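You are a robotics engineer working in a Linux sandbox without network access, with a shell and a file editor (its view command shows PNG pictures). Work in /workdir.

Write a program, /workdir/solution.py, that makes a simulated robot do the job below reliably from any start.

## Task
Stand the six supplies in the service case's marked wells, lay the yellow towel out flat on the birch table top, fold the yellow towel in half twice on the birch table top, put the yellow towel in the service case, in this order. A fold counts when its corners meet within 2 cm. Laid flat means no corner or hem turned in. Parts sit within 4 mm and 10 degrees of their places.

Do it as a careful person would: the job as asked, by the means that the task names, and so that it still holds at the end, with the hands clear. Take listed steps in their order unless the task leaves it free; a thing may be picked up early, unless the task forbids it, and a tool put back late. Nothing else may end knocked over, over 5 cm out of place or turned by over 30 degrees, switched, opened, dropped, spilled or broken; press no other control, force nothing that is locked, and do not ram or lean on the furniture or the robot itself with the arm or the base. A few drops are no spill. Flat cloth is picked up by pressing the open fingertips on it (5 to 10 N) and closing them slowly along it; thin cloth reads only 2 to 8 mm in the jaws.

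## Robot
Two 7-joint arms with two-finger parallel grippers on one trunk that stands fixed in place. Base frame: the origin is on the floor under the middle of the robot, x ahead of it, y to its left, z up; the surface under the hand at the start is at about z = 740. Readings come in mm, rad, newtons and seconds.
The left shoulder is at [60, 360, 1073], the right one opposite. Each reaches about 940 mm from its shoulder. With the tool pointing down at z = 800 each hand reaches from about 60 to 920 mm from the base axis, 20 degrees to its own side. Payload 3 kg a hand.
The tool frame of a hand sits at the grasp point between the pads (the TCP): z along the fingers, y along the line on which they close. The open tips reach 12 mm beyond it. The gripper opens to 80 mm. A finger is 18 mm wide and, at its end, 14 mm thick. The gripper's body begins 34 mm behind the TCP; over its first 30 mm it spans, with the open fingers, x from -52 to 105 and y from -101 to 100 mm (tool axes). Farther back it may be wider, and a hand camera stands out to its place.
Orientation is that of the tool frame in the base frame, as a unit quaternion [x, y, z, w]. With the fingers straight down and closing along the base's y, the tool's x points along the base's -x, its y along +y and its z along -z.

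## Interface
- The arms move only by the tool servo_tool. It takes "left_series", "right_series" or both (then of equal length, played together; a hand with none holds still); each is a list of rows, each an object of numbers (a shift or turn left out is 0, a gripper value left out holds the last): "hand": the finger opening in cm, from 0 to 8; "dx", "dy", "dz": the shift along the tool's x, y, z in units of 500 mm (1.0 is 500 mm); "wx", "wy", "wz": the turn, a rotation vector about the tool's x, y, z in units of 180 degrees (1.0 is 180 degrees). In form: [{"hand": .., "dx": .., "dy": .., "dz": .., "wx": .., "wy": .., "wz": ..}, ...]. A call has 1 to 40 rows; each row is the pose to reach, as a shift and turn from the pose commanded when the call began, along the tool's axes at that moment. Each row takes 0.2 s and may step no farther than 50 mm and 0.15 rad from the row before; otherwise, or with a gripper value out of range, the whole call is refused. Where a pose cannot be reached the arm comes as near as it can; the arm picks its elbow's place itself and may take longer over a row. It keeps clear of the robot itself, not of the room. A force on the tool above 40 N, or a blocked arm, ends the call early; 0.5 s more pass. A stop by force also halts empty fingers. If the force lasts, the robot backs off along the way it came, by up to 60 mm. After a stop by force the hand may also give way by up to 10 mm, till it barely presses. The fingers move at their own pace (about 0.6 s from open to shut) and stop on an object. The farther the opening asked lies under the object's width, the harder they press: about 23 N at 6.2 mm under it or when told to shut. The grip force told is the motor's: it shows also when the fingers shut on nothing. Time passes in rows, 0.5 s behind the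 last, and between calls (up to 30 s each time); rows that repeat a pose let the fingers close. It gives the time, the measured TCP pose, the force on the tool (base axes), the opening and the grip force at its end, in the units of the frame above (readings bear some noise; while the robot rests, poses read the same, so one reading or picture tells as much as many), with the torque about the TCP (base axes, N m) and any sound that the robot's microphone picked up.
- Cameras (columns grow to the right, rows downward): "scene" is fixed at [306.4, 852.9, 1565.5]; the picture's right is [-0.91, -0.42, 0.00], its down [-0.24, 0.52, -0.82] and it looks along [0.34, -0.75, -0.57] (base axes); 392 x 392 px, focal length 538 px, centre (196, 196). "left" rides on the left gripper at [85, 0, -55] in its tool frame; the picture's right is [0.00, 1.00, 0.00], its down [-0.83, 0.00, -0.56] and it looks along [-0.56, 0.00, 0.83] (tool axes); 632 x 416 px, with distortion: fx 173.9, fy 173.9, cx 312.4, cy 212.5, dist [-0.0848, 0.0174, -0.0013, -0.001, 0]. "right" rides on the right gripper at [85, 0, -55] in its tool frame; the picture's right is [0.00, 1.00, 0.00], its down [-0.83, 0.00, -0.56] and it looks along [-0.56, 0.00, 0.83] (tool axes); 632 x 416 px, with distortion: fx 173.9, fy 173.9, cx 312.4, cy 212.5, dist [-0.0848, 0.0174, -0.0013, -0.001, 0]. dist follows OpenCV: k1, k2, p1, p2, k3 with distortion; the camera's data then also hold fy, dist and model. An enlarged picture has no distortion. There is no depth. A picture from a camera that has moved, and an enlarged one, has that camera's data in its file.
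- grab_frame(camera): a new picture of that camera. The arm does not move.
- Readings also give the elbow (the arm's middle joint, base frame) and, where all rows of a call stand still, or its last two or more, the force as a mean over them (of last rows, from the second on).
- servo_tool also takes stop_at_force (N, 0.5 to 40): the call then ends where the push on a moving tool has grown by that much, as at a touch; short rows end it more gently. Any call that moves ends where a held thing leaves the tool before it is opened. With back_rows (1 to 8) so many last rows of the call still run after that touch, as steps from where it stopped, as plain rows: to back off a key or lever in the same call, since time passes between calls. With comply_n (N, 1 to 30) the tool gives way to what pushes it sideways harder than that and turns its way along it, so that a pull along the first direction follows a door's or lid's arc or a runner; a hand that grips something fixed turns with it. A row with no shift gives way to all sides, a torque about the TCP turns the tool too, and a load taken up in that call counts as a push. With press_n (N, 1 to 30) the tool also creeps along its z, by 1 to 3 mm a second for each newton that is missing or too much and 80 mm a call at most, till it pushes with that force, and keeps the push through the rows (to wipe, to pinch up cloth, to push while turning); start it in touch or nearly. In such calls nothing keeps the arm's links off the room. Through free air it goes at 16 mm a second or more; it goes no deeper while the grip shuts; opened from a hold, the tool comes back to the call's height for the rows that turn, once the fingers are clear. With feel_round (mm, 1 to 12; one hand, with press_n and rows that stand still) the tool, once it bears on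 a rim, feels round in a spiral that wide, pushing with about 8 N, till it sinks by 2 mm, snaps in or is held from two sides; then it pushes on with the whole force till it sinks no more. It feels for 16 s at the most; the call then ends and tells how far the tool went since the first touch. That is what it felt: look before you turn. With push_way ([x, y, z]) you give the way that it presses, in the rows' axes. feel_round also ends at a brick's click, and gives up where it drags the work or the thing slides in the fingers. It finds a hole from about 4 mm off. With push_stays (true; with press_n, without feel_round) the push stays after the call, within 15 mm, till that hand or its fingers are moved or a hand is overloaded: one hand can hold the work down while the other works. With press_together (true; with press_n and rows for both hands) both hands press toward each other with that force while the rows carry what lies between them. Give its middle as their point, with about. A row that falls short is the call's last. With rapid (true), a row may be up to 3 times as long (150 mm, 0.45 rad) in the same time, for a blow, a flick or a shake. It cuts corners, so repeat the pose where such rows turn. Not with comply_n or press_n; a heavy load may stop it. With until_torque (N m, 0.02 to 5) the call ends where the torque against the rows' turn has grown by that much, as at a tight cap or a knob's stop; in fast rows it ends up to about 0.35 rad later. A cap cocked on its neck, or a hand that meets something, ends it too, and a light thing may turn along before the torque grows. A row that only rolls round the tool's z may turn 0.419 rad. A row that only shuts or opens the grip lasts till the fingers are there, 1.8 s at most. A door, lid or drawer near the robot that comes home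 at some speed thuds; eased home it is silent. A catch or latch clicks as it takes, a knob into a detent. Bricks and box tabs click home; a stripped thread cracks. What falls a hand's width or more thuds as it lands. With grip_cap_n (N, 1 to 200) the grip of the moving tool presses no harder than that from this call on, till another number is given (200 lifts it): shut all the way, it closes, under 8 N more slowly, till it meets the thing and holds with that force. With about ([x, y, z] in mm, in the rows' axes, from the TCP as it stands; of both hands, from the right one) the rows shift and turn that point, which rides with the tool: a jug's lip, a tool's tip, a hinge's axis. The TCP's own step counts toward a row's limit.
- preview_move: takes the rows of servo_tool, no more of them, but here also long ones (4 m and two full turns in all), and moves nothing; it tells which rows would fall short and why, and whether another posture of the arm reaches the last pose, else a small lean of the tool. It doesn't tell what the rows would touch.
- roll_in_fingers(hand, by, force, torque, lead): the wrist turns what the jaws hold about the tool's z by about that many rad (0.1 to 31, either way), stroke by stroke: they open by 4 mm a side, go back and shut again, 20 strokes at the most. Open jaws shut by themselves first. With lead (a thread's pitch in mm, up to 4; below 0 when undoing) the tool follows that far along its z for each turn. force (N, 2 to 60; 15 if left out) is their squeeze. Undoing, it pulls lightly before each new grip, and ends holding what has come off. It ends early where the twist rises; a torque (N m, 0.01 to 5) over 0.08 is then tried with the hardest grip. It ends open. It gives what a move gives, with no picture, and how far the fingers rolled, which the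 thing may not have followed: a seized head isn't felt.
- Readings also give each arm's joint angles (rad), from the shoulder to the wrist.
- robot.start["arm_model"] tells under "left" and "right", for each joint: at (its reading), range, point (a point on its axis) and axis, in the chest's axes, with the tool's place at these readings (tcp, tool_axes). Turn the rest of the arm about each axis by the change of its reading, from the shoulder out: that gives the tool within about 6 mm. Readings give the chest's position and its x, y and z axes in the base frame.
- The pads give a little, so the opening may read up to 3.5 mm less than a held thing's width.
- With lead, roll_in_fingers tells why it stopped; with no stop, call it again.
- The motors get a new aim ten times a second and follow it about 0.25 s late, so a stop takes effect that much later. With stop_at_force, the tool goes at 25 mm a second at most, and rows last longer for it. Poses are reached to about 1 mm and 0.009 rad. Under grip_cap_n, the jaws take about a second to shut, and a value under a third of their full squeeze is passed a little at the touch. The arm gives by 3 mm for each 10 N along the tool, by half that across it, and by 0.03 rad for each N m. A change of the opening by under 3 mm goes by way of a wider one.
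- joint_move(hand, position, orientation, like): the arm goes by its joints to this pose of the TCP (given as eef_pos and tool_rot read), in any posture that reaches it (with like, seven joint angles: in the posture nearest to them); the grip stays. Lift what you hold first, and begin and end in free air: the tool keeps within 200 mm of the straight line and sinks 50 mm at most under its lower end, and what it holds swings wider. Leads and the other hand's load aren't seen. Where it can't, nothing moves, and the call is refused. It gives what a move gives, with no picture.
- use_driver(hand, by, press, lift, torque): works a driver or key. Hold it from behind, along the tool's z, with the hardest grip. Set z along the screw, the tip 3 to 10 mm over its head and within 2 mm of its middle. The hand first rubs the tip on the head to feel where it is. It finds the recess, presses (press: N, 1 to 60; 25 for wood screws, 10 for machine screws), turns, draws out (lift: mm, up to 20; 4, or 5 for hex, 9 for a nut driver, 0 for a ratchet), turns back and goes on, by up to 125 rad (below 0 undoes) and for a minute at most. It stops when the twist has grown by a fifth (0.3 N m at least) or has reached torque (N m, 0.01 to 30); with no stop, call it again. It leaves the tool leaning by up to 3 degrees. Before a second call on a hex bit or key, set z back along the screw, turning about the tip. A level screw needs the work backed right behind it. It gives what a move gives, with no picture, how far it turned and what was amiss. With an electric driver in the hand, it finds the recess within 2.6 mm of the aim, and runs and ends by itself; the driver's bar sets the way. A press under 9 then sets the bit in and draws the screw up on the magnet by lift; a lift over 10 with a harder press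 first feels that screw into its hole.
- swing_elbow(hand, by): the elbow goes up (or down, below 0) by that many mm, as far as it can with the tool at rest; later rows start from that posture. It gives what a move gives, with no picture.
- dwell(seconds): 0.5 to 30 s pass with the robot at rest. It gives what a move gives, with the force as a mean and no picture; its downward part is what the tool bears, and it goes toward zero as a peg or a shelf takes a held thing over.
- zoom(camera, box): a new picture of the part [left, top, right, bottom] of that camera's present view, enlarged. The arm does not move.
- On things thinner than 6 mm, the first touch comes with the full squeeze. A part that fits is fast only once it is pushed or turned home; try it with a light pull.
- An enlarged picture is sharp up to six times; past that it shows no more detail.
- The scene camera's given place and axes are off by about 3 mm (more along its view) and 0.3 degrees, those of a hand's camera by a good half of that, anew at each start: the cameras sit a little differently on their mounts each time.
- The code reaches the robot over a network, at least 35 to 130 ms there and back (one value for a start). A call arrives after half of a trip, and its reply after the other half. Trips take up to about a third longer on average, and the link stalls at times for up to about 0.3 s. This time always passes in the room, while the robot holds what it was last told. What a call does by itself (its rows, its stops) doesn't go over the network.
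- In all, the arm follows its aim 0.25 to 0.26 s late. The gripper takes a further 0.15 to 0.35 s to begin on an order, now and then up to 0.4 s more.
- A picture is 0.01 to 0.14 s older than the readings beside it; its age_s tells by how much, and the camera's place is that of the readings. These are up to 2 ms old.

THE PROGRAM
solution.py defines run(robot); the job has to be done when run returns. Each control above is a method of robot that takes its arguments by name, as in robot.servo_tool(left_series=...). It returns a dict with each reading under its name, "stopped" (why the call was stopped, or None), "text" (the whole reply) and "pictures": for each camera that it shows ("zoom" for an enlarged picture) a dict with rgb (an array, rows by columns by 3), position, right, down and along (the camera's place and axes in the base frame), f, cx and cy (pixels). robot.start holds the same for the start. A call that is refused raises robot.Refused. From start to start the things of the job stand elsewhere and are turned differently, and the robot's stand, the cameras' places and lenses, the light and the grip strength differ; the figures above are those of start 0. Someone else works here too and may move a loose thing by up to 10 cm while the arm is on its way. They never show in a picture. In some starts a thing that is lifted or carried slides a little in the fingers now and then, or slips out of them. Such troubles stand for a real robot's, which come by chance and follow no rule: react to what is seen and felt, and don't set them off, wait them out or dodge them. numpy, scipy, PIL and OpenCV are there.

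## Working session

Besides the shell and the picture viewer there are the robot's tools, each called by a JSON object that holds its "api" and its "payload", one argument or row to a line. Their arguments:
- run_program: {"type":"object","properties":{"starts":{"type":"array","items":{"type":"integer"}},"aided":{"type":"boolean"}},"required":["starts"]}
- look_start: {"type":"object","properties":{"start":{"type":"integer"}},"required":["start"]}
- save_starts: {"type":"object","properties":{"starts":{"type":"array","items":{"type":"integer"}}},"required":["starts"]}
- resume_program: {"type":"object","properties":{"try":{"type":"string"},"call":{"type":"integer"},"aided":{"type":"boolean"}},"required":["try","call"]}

Start 0 reads:
time_s: 0.0
left_eef_pos: [372.8, 640.1, 1007.0]
left_tool_rot: [0.0, 1.0, 0.0, 0.0]
left_wrist_force: [-0.7, 0.4, 0.0]
left_moment: [0.01, 0.02, -0.02]
left_finger_gap: 80.1
left_grasp_force: 0.1
left_joint angles: [-0.744, -0.3, 0.012, 2.573, 0.005, 0.869, -0.733]
left_elbow: [51.9, 348.5, 1399.4]
right_eef_pos: [627.5, -303.4, 1072.9]
right_tool_rot: [0.0, 1.0, 0.0, 0.0]
right_wrist_force: [-0.6, -0.3, 0.0]
right_moment: [0.04, 0.03, 0.0]
right_finger_gap: 79.9
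right_grasp_force: 0.0
right_joint angles: [0.096, 0.066, 0.003, 1.981, 0.0, 1.094, 0.099]
right_elbow: [165.1, -347.5, 1381.8]
chest position: [-0.1, -0.1, 1072.8]
chest axes: [[1.0, 0.0, 0.0], [0.0, 1.0, 0.0], [0.0, 0.0, 1.0]]
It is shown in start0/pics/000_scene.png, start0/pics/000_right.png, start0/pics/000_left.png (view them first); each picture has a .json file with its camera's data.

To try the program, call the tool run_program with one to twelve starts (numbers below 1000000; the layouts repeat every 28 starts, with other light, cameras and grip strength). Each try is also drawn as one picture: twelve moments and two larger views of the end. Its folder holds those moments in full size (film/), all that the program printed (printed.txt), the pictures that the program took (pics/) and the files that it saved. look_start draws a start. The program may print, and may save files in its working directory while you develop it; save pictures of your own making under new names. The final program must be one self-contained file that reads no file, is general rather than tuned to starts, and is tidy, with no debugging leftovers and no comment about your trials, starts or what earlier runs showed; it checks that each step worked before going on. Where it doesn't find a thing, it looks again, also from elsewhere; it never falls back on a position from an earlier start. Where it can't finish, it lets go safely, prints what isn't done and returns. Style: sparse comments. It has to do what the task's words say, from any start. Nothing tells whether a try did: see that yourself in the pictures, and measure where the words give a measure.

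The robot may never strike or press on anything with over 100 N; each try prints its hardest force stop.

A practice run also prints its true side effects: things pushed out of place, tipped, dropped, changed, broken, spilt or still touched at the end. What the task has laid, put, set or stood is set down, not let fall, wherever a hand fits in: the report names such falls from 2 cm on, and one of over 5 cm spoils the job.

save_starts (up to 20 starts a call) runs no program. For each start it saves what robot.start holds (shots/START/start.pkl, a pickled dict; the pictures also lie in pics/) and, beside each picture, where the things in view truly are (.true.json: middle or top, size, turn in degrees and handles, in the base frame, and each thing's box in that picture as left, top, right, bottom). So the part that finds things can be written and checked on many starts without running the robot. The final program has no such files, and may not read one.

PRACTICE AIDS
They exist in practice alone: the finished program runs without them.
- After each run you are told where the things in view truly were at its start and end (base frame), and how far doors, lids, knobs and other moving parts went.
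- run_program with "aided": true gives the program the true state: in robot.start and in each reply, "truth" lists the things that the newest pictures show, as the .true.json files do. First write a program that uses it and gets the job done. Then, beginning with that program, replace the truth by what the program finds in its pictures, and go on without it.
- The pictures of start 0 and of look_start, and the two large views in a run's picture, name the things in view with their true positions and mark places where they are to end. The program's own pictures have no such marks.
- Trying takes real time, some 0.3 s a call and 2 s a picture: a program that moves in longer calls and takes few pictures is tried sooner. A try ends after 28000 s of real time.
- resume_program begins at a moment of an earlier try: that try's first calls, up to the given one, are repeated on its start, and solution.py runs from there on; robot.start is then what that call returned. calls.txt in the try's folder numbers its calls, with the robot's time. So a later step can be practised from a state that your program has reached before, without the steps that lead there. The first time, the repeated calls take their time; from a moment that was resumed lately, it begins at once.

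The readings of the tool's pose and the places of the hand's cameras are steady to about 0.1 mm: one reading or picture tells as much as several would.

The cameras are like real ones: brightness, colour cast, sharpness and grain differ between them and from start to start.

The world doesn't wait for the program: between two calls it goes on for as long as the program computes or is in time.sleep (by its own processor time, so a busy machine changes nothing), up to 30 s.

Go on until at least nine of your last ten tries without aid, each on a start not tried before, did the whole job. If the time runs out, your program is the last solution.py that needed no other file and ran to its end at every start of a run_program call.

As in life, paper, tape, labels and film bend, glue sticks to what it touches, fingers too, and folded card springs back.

```bash
cd /workdir; ls -laR . | head -50; nproc; free -g; python3 -V; pip list 2>/dev/null | head -60
```

```text
.:
total 16
drwxr-xr-x  4 agent agent 4096 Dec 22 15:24 .
drwxr-xr-x 22 root  root  4096 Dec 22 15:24 ..
drwxr-xr-x  2 agent agent 4096 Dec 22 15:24 pics
drwxr-xr-x  3 agent agent 4096 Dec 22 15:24 start0

./pics:
total 8
drwxr-xr-x 2 agent agent 4096 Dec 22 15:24 .
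drwxr-xr-x 4 agent agent 4096 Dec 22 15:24 ..

./start0:
total 12
drwxr-xr-x 3 agent agent 4096 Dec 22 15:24 .
drwxr-xr-x 4 agent agent 4096 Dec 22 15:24 ..
drwxr-xr-x 2 agent agent 4096 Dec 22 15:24 pics

./start0/pics:
total 900
drwxr-xr-x 2 agent agent   4096 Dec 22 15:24 .
drwxr-xr-x 3 agent agent   4096 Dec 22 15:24 ..
-rw-r--r-- 1 agent agent    274 Jan  1  1970 000_left.json
-rw-r--r-- 1 agent agent 329055 Jan  1  1970 000_left.png
-rw-r--r-- 1 agent agent    270 Jan  1  1970 000_right.json
-rw-r--r-- 1 agent agent 315750 Jan  1  1970 000_right.png
-rw-r--r-- 1 agent agent    197 Jan  1  1970 000_scene.json
-rw-r--r-- 1 agent agent 246134 Jan  1  1970 000_scene.png
2
               total        used        free      shared  buff/cache   available
Mem:               3           0           3           0           0           3
Swap:              0           0           0
Python 3.13.15
```

View /workdir/start0/pics/000_scene.png

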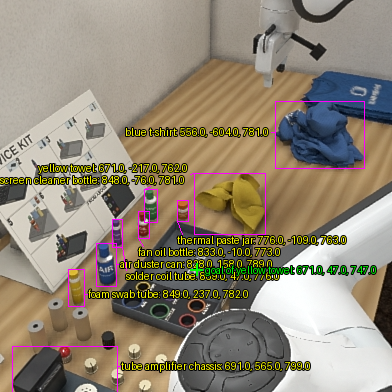

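View /workdir/start0/pics/000_right.png

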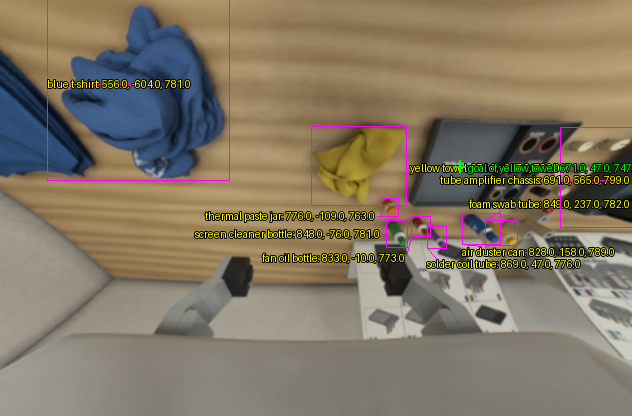

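View /workdir/start0/pics/000_left.png

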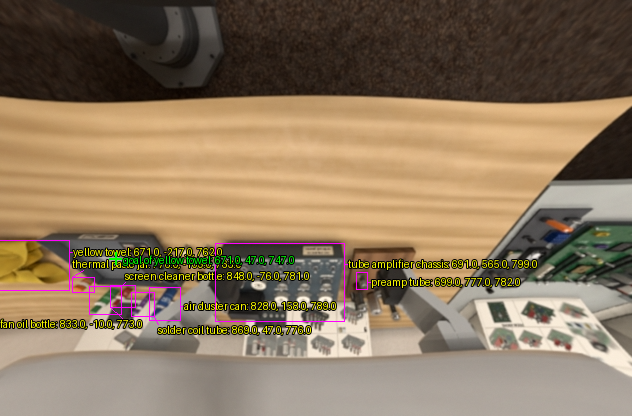

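{"api": "save_starts", "payload": {
  "starts": [0,1,2,3,4,5,6,7,8,9,10,11,12,13,14,15,16,17]
}}

```text
shots/0: start.pkl, pics/000_scene.true.json, pics/000_right.true.json, pics/000_left.true.json
shots/1: start.pkl, pics/000_scene.true.json, pics/000_right.true.json, pics/000_left.true.json
shots/2: start.pkl, pics/000_scene.true.json, pics/000_right.true.json, pics/000_left.true.json
shots/3: start.pkl, pics/000_scene.true.json, pics/000_right.true.json, pics/000_left.true.json
shots/4: start.pkl, pics/000_scene.true.json, pics/000_right.true.json, pics/000_left.true.json
shots/5: start.pkl, pics/000_scene.true.json, pics/000_right.true.json, pics/000_left.true.json
shots/6: start.pkl, pics/000_scene.true.json, pics/000_right.true.json, pics/000_left.true.json
shots/7: start.pkl, pics/000_scene.true.json, pics/000_right.true.json, pics/000_left.true.json
shots/8: start.pkl, pics/000_scene.true.json, pics/000_right.true.json, pics/000_left.true.json
shots/9: start.pkl, pics/000_scene.true.json, pics/000_right.true.json, pics/000_left.true.json
shots/10: start.pkl, pics/000_scene.true.json, pics/000_right.true.json, pics/000_left.true.json
shots/11: start.pkl, pics/000_scene.true.json, pics/000_right.true.json, pics/000_left.true.json
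shots/12: start.pkl, pics/000_scene.true.json, pics/000_right.true.json, pics/000_left.true.json
shots/13: start.pkl, pics/000_scene.true.json, pics/000_right.true.json, pics/000_left.true.json
shots/14: start.pkl, pics/000_scene.true.json, pics/000_right.true.json, pics/000_left.true.json
shots/15: start.pkl, pics/000_scene.true.json, pics/000_right.true.json, pics/000_left.true.json
shots/16: start.pkl, pics/000_scene.true.json, pics/000_right.true.json, pics/000_left.true.json
shots/17: start.pkl, pics/000_scene.true.json, pics/000_right.true.json, pics/000_left.true.json
```

```bash
cd /workdir; cat start0/pics/*.json; ls -R shots | head -30; python3 -c "
import numpy, scipy, cv2, PIL; print(numpy.__version__, scipy.__version__, cv2.__version__, PIL.__version__)"; python3 -c "import matplotlib; print(matplotlib.__version__)"; df -h /workdir; which gcc g++ cc
```

```text
{"position": [288.0, 640.8, 1063.5], "right": [0.0002, 1.0, -0.0001], "down": [0.8264, -0.0001, 0.5631], "along": [0.5631, -0.0001, -0.8264], "f": 173.9, "cx": 312.4, "cy": 212.5, "fy": 173.9, "dist": [-0.0848, 0.0174, -0.0013, -0.001, 0], "model": "radial", "age_s": 0.033}{"position": [542.9, -304.3, 1128.3], "right": [0.0001, 1.0, 0.0001], "down": [0.8262, -0.0002, 0.5633], "along": [0.5633, 0.0, -0.8262], "f": 173.9, "cx": 312.4, "cy": 212.5, "fy": 173.9, "dist": [-0.0848, 0.0174, -0.0013, -0.001, 0], "model": "radial", "age_s": 0.043}{"position": [306.4, 852.9, 1565.5], "right": [-0.9092, -0.4164, 0.0], "down": [-0.2385, 0.5207, -0.8197], "along": [0.3413, -0.7453, -0.5728], "f": 538.5, "cx": 196.0, "cy": 196.0, "age_s": 0.037}shots:
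0
1
10
11
12
13
14
15
16
17
2
3
4
5
6
7
8
9

shots/0:
pics
start.pkl

shots/0/pics:
000_left.json
000_left.png
000_left.true.json
000_right.json
000_right.png
2.3.5 1.16.1 4.12.0 12.3.0
Filesystem      Size  Used Avail Use% Mounted on
/dev/vda        252G  1.4G   80G   2% /Traceback (most recent call last):
  File "<string>", line 1, in <module>
    import matplotlib; print(matplotlib.__version__)
    ^^^^^^^^^^^^^^^^^
ModuleNotFoundError: No module named 'matplotlib'
which: no gcc in (/usr/local/sbin:/usr/local/bin:/usr/sbin:/usr/bin:/sbin:/bin)
which: no g++ in (/usr/local/sbin:/usr/local/bin:/usr/sbin:/usr/bin:/sbin:/bin)
which: no cc in (/usr/local/sbin:/usr/local/bin:/usr/sbin:/usr/bin:/sbin:/bin)
```

```bash
cd /workdir; for c in scene left right; do echo $c; cat shots/0/pics/000_$c.true.json; echo; done; python3 -c "
import pickle,pprint
s=pickle.load(open('shots/0/start.pkl','rb'))
for k,v in s.items():
    if k=='pictures':
        for c,p in v.items(): print(c,{a:(b if a!='rgb' else b.shape) for a,b in p.items()})
    else: print(k,repr(v))
"
```

```text
scene
{"time_s": 0.0, "things": [{"name": "air duster can", "centre": [828.0, 158.0, 789.0], "size": [35.0, 35.0, 98.0], "yaw": -57.0, "tilt": 0, "foot_top_z": [740.0, 838.0], "box": [96, 243, 116, 286]}, {"name": "screen cleaner bottle", "centre": [848.0, -76.0, 781.0], "size": [30.0, 30.0, 82.0], "yaw": 119.0, "tilt": 0, "foot_top_z": [740.0, 822.0], "box": [144, 189, 157, 222]}, {"name": "foam swab tube", "centre": [849.0, 237.0, 782.0], "size": [21.0, 21.0, 85.0], "yaw": -38.0, "tilt": 0, "foot_top_z": [740.0, 825.0], "box": [68, 269, 84, 306]}, {"name": "thermal paste jar", "centre": [776.0, -109.0, 763.0], "size": [27.0, 27.0, 46.0], "yaw": -56.0, "tilt": 0, "foot_top_z": [740.0, 786.0], "box": [177, 200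, 188, 221]}, {"name": "fan oil bottle", "centre": [833.0, -10.0, 773.0], "size": [24.0, 24.0, 66.0], "yaw": 117.0, "tilt": 0, "foot_top_z": [740.0, 806.0], "box": [138, 211, 149, 238]}, {"name": "solder coil tube", "centre": [869.0, 47.0, 776.0], "size": [18.0, 18.0, 72.0], "yaw": 113.0, "tilt": 0, "foot_top_z": [740.0, 812.0], "box": [112, 219, 122, 247]}, {"name": "yellow towel", "centre": [671.0, -217.0, 762.0], "corners": [[595.0, -209.0, 753.0], [705.0, -286.0, 753.0], [778.0, -180.0, 751.0], [593.0, -118.0, 755.0]], "top_z": 813.0, "own_corners": [[778.0, -180.0, 751.0], [730.0, -235.0, 741.0], [642.0, -309.0, 751.0], [615.0, -114.0, 741.0]], "lies_open": 0.19, "box": [194, 173, 265, 234]}, {"name": "birch table top", "top": [711.0, 15.0, 740.0], "size": [2280.0, 830.0], "yaw": 90.0}, {"name": "service case", "top": [671.0, 47.0, 747.0], "size": [197.0, 194.0], "yaw": 90.0}, {"name": "tube amplifier chassis", "centre": [691.0, 565.0, 799.0], "size": [300.0, 190.0, 119.0], "yaw": -90.0, "tilt": 0, "foot_top_z": [740.0, 859.0], "box": [12, 346, 117, 392]}, {"name": "preamp tube", "centre": [699.0, 777.0, 782.0], "size": [22.0, 22.0, 57.0], "yaw": -10.0, "tilt": 0, "foot_top_z": [753.0, 810.0]}, {"name": "blue t-shirt", "centre": [556.0, -604.0, 781.0], "corners": [[416.0, -562.0, 752.0], [541.0, -717.0, 769.0], [696.0, -605.0, 742.0], [574.0, -486.0, 751.0]], "top_z": 881.0, "own_corners": [[420.0, -560.0, 742.0], [556.0, -586.0, 741.0], [470.0, -680.0, 743.0], [486.0, -525.0, 741.0]], "lies_open": 0.13, "neck": [695.0, -612.0, 749.0], "box": [275, 101, 364, 168]}]}
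left
{"time_s": 0.0, "things": [{"name": "air duster can", "centre": [828.0, 158.0, 789.0], "size": [35.0, 35.0, 98.0], "yaw": -57.0, "tilt": 0, "foot_top_z": [740.0, 838.0], "box": [149, 287, 180, 320]}, {"name": "screen cleaner bottle", "centre": [848.0, -76.0, 781.0], "size": [30.0, 30.0, 82.0], "yaw": 119.0, "tilt": 0, "foot_top_z": [740.0, 822.0], "box": [89, 286, 121, 314]}, {"name": "foam swab tube", "centre": [849.0, 237.0, 782.0], "size": [21.0, 21.0, 85.0], "yaw": -38.0, "tilt": 0, "foot_top_z": [740.0, 825.0]}, {"name": "thermal paste jar", "centre": [776.0, -109.0, 763.0], "size": [27.0, 27.0, 46.0], "yaw": -56.0, "tilt": 0, "foot_top_z": [740.0, 786.0], "box": [72, 277, 94, 292]}, {"name": "fan oil bottle", "centre": [833.0, -10.0, 773.0], "size": [24.0, 24.0, 66.0], "yaw": 117.0, "tilt": 0, "foot_top_z": [740.0, 806.0], "box": [110, 285, 135, 307]}, {"name": "solder coil tube", "centre": [869.0, 47.0, 776.0], "size": [18.0, 18.0, 72.0], "yaw": 113.0, "tilt": 0, "foot_top_z": [740.0, 812.0], "box": [131, 292, 154, 316]}, {"name": "yellow towel", "centre": [671.0, -217.0, 762.0], "corners": [[595.0, -209.0, 753.0], [705.0, -286.0, 753.0], [778.0, -180.0, 751.0], [593.0, -118.0, 755.0]], "top_z": 813.0, "own_corners": [[778.0, -180.0, 751.0], [730.0, -235.0, 741.0], [642.0, -309.0, 751.0], [615.0, -114.0, 741.0]], "lies_open": 0.19, "box": [-45, 240, 69, 290]}, {"name": "birch table top", "top": [711.0, 15.0, 740.0], "size": [2280.0, 830.0], "yaw": 90.0}, {"name": "service case", "top": [671.0, 47.0, 747.0], "size": [197.0, 194.0], "yaw": 90.0}, {"name": "tube amplifier chassis", "centre": [691.0, 565.0, 799.0], "size": [300.0, 190.0, 119.0], "yaw": -90.0, "tilt": 0, "foot_top_z": [740.0, 859.0], "box": [215, 243, 344, 321]}, {"name": "preamp tube", "centre":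 [699.0, 777.0, 782.0], "size": [22.0, 22.0, 57.0], "yaw": -10.0, "tilt": 0, "foot_top_z": [753.0, 810.0], "box": [356, 272, 367, 289]}, {"name": "blue t-shirt", "centre": [556.0, -604.0, 781.0], "corners": [[416.0, -562.0, 752.0], [541.0, -717.0, 769.0], [696.0, -605.0, 742.0], [574.0, -486.0, 751.0]], "top_z": 881.0, "own_corners": [[420.0, -560.0, 742.0], [556.0, -586.0, 741.0], [470.0, -680.0, 743.0], [486.0, -525.0, 741.0]], "lies_open": 0.13, "neck": [695.0, -612.0, 749.0]}]}
right
{"time_s": 0.0, "things": [{"name": "air duster can", "centre": [828.0, 158.0, 789.0], "size": [35.0, 35.0, 98.0], "yaw": -57.0, "tilt": 0, "foot_top_z": [740.0, 838.0], "box": [462, 213, 500, 244]}, {"name": "screen cleaner bottle", "centre": [848.0, -76.0, 781.0], "size": [30.0, 30.0, 82.0], "yaw": 119.0, "tilt": 0, "foot_top_z": [740.0, 822.0], "box": [386, 220, 407, 247]}, {"name": "foam swab tube", "centre": [849.0, 237.0, 782.0], "size": [21.0, 21.0, 85.0], "yaw": -38.0, "tilt": 0, "foot_top_z": [740.0, 825.0], "box": [485, 220, 517, 245]}, {"name": "thermal paste jar", "centre": [776.0, -109.0, 763.0], "size": [27.0, 27.0, 46.0], "yaw": -56.0, "tilt": 0, "foot_top_z": [740.0, 786.0], "box": [381, 198, 398, 216]}, {"name": "fan oil bottle", "centre": [833.0, -10.0, 773.0], "size": [24.0, 24.0, 66.0], "yaw": 117.0, "tilt": 0, "foot_top_z": [740.0, 806.0], "box": [411, 216, 430, 236]}, {"name": "solder coil tube", "centre": [869.0, 47.0, 776.0], "size": [18.0, 18.0, 72.0], "yaw": 113.0, "tilt": 0, "foot_top_z": [740.0, 812.0], "box": [427, 226, 446, 248]}, {"name": "yellow towel", "centre": [671.0, -217.0, 762.0], "corners": [[595.0, -209.0, 753.0], [705.0, -286.0, 753.0], [778.0, -180.0, 751.0], [593.0, -118.0, 755.0]], "top_z": 813.0, "own_corners": [[778.0, -180.0, 751.0], [730.0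, -235.0, 741.0], [642.0, -309.0, 751.0], [615.0, -114.0, 741.0]], "lies_open": 0.19, "box": [311, 126, 406, 205]}, {"name": "birch table top", "top": [711.0, 15.0, 740.0], "size": [2280.0, 830.0], "yaw": 90.0}, {"name": "service case", "top": [671.0, 47.0, 747.0], "size": [197.0, 194.0], "yaw": 90.0}, {"name": "tube amplifier chassis", "centre": [691.0, 565.0, 799.0], "size": [300.0, 190.0, 119.0], "yaw": -90.0, "tilt": 0, "foot_top_z": [740.0, 859.0], "box": [560, 127, 667, 227]}, {"name": "preamp tube", "centre": [699.0, 777.0, 782.0], "size": [22.0, 22.0, 57.0], "yaw": -10.0, "tilt": 0, "foot_top_z": [753.0, 810.0]}, {"name": "blue t-shirt", "centre": [556.0, -604.0, 781.0], "corners": [[416.0, -562.0, 752.0], [541.0, -717.0, 769.0], [696.0, -605.0, 742.0], [574.0, -486.0, 751.0]], "top_z": 881.0, "own_corners": [[420.0, -560.0, 742.0], [556.0, -586.0, 741.0], [470.0, -680.0, 743.0], [486.0, -525.0, 741.0]], "lies_open": 0.13, "neck": [695.0, -612.0, 749.0], "box": [47, -7, 229, 180]}]}
stopped None
text 'time_s: 0.0\nleft_eef_pos: [372.8, 640.1, 1007.0]\nleft_tool_rot: [0.0, 1.0, 0.0, 0.0]\nleft_wrist_force: [-0.7, 0.4, 0.0]\nleft_moment: [0.01, 0.02, -0.02]\nleft_finger_gap: 80.1\nleft_grasp_force: 0.1\nleft_joint angles: [-0.744, -0.3, 0.012, 2.573, 0.005, 0.869, -0.733]\nleft_elbow: [51.9, 348.5, 1399.4]\nright_eef_pos: [627.5, -303.4, 1072.9]\nright_tool_rot: [0.0, 1.0, 0.0, 0.0]\nright_wrist_force: [-0.6, -0.3, 0.0]\nright_moment: [0.04, 0.03, 0.0]\nright_finger_gap: 79.9\nright_grasp_force: 0.0\nright_joint angles: [0.096, 0.066, 0.003, 1.981, 0.0, 1.094, 0.099]\nright_elbow: [165.1, -347.5, 1381.8]\nchest position: [-0.1, -0.1, 1072.8]\nchest axes: [[1.0, 0.0, 0.0], [0.0, 1.0, 0.0], [0.0, 0.0, 1.0]]'
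time_s 0.0
left_eef_pos [372.8, 640.1, 1007.0]
left_tool_rot [0.0, 1.0, 0.0, 0.0]
left_wrist_force [-0.7, 0.4, 0.0]
left_moment [0.01, 0.02, -0.02]
left_finger_gap 80.1
left_grasp_force 0.1
left_joint angles [-0.744, -0.3, 0.012, 2.573, 0.005, 0.869, -0.733]
left_elbow [51.9, 348.5, 1399.4]
right_eef_pos [627.5, -303.4, 1072.9]
right_tool_rot [0.0, 1.0, 0.0, 0.0]
right_wrist_force [-0.6, -0.3, 0.0]
right_moment [0.04, 0.03, 0.0]
right_finger_gap 79.9
right_grasp_force 0.0
right_joint angles [0.096, 0.066, 0.003, 1.981, 0.0, 1.094, 0.099]
right_elbow [165.1, -347.5, 1381.8]
chest position [-0.1, -0.1, 1072.8]
chest axes [[1.0, 0.0, 0.0], [0.0, 1.0, 0.0], [0.0, 0.0, 1.0]]
scene {'position': array([ 306.4,  852.9, 1565.5]), 'right': array([-0.9092, -0.4164,  0.    ]), 'down': array([-0.2385,  0.5207, -0.8197]), 'along': array([ 0.3413, -0.7453, -0.5728]), 'f': 538.5, 'cx': 196.0, 'cy': 196.0, 'age_s': 0.037, 'rgb': (392, 392, 3)}
right {'position': array([ 542.9, -304.3, 1128.3]), 'right': array([1.e-04, 1.e+00, 1.e-04]), 'down': array([ 8.262e-01, -2.000e-04,  5.633e-01]), 'along': array([ 0.5633,  0.    , -0.8262]), 'f': 173.9, 'cx': 312.4, 'cy': 212.5, 'fy': 173.9, 'dist': array([-0.0848,  0.0174, -0.0013, -0.001 ,  0.    ]), 'model': 'radial', 'age_s': 0.043, 'rgb': (416, 632, 3)}
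left {'position': array([ 288. ,  640.8, 1063.5]), 'right': array([ 2.e-04,  1.e+00, -1.e-04]), 'down': array([ 8.264e-01, -1.000e-04,  5.631e-01]), 'along': array([ 5.631e-01, -1.000e-04, -8.264e-01]), 'f': 173.9, 'cx': 312.4, 'cy': 212.5, 'fy': 173.9, 'dist': array([-0.0848,  0.0174, -0.0013, -0.001 ,  0.    ]), 'model': 'radial', 'age_s': 0.033, 'rgb': (416, 632, 3)}
arm_model {'left': {'at': [-0.74264, -0.30002, 0.01239, 2.57314, 0.00471, 0.86848, -0.73391], 'range': [[-2.86234, 2.86234], [-1.72788, 1.72788], [-2.86234, 2.86234], [0.10472, 3.03687], [-2.86234, 2.86234], [-0.57596, 3.12414], [-3.64774, 2.07694]], 'point': [[60.0, 360.0, 0.0], [60.0, 360.0, 0.0], [-8.8, 296.8, 301.9], [50.0, 349.4, 326.3], [307.5, 581.1, 141.2], [307.5, 581.1, 141.2], [372.8, 640.0, 34.2]], 'axis': [[0.0, 0.0, -1.0], [-0.6762, 0.7367, 0.0], [0.2177, 0.1998, -0.9553], [-0.6674, 0.7447, 0.0037], [-0.5668, -0.5112, 0.646], [-0.6697, 0.7426, 0.0], [0.0, 0.0, 1.0]], 'slides': [False, False, False, False, False, False, False], 'tcp': [372.8, 640.0, -65.8], 'tool_axes': [[-1.0, 0.0001, 0.0], [0.0001, 1.0, 0.0], [0.0, 0.0, -1.0]]}, 'right': {'at': [0.09617, 0.06632, 0.00367, 1.98112, -0.00035, 1.09415, 0.10001], 'range': [[-2.86234, 2.86234], [-1.72788, 1.72788], [-2.86234, 2.86234], [0.10472, 3.03687], [-2.86234, 2.86234], [-0.57596, 3.12414], [-3.64774, 2.07694]], 'point': [[60.0, -360.0, 0.0], [60.0, -360.0, 0.0], [80.9, -358.0, 315.3], [162.8, -349.8, 309.8], [539.9, -312.0, 206.9], [539.9, -312.0, 206.9], [627.5, -303.2, 99.9]], 'axis': [[0.0, 0.0, 1.0], [-0.096, 0.9954, 0.0], [0.066, 0.0064, 0.9978], [-0.0996, 0.995, 0.0002], [0.8841, 0.0886, -0.4588], [-0.0998, 0.995, -0.0001], [0.0, -0.0001, -1.0]], 'slides': [False, False, False, False, False, False, False], 'tcp': [627.5, -303.2, -0.1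], 'tool_axes': [[-1.0, 0.0, 0.0], [0.0, 1.0, -0.0001], [0.0, -0.0001, -1.0]]}}
```

```bash
cd /workdir; mkdir -p v; python3 -c "
import cv2,numpy as np
for k in range(2):
    ims=[cv2.resize(cv2.imread(f'shots/{i}/pics/000_scene.png'),None,fx=1.5,fy=1.5,interpolation=cv2.INTER_CUBIC) for i in range(9*k,9*k+9)]
    cv2.imwrite(f'v/scenes{k}.png',np.vstack([np.hstack(ims[3*j:3*j+3]) for j in range(3)]))
"
```

```text
(no output)
```

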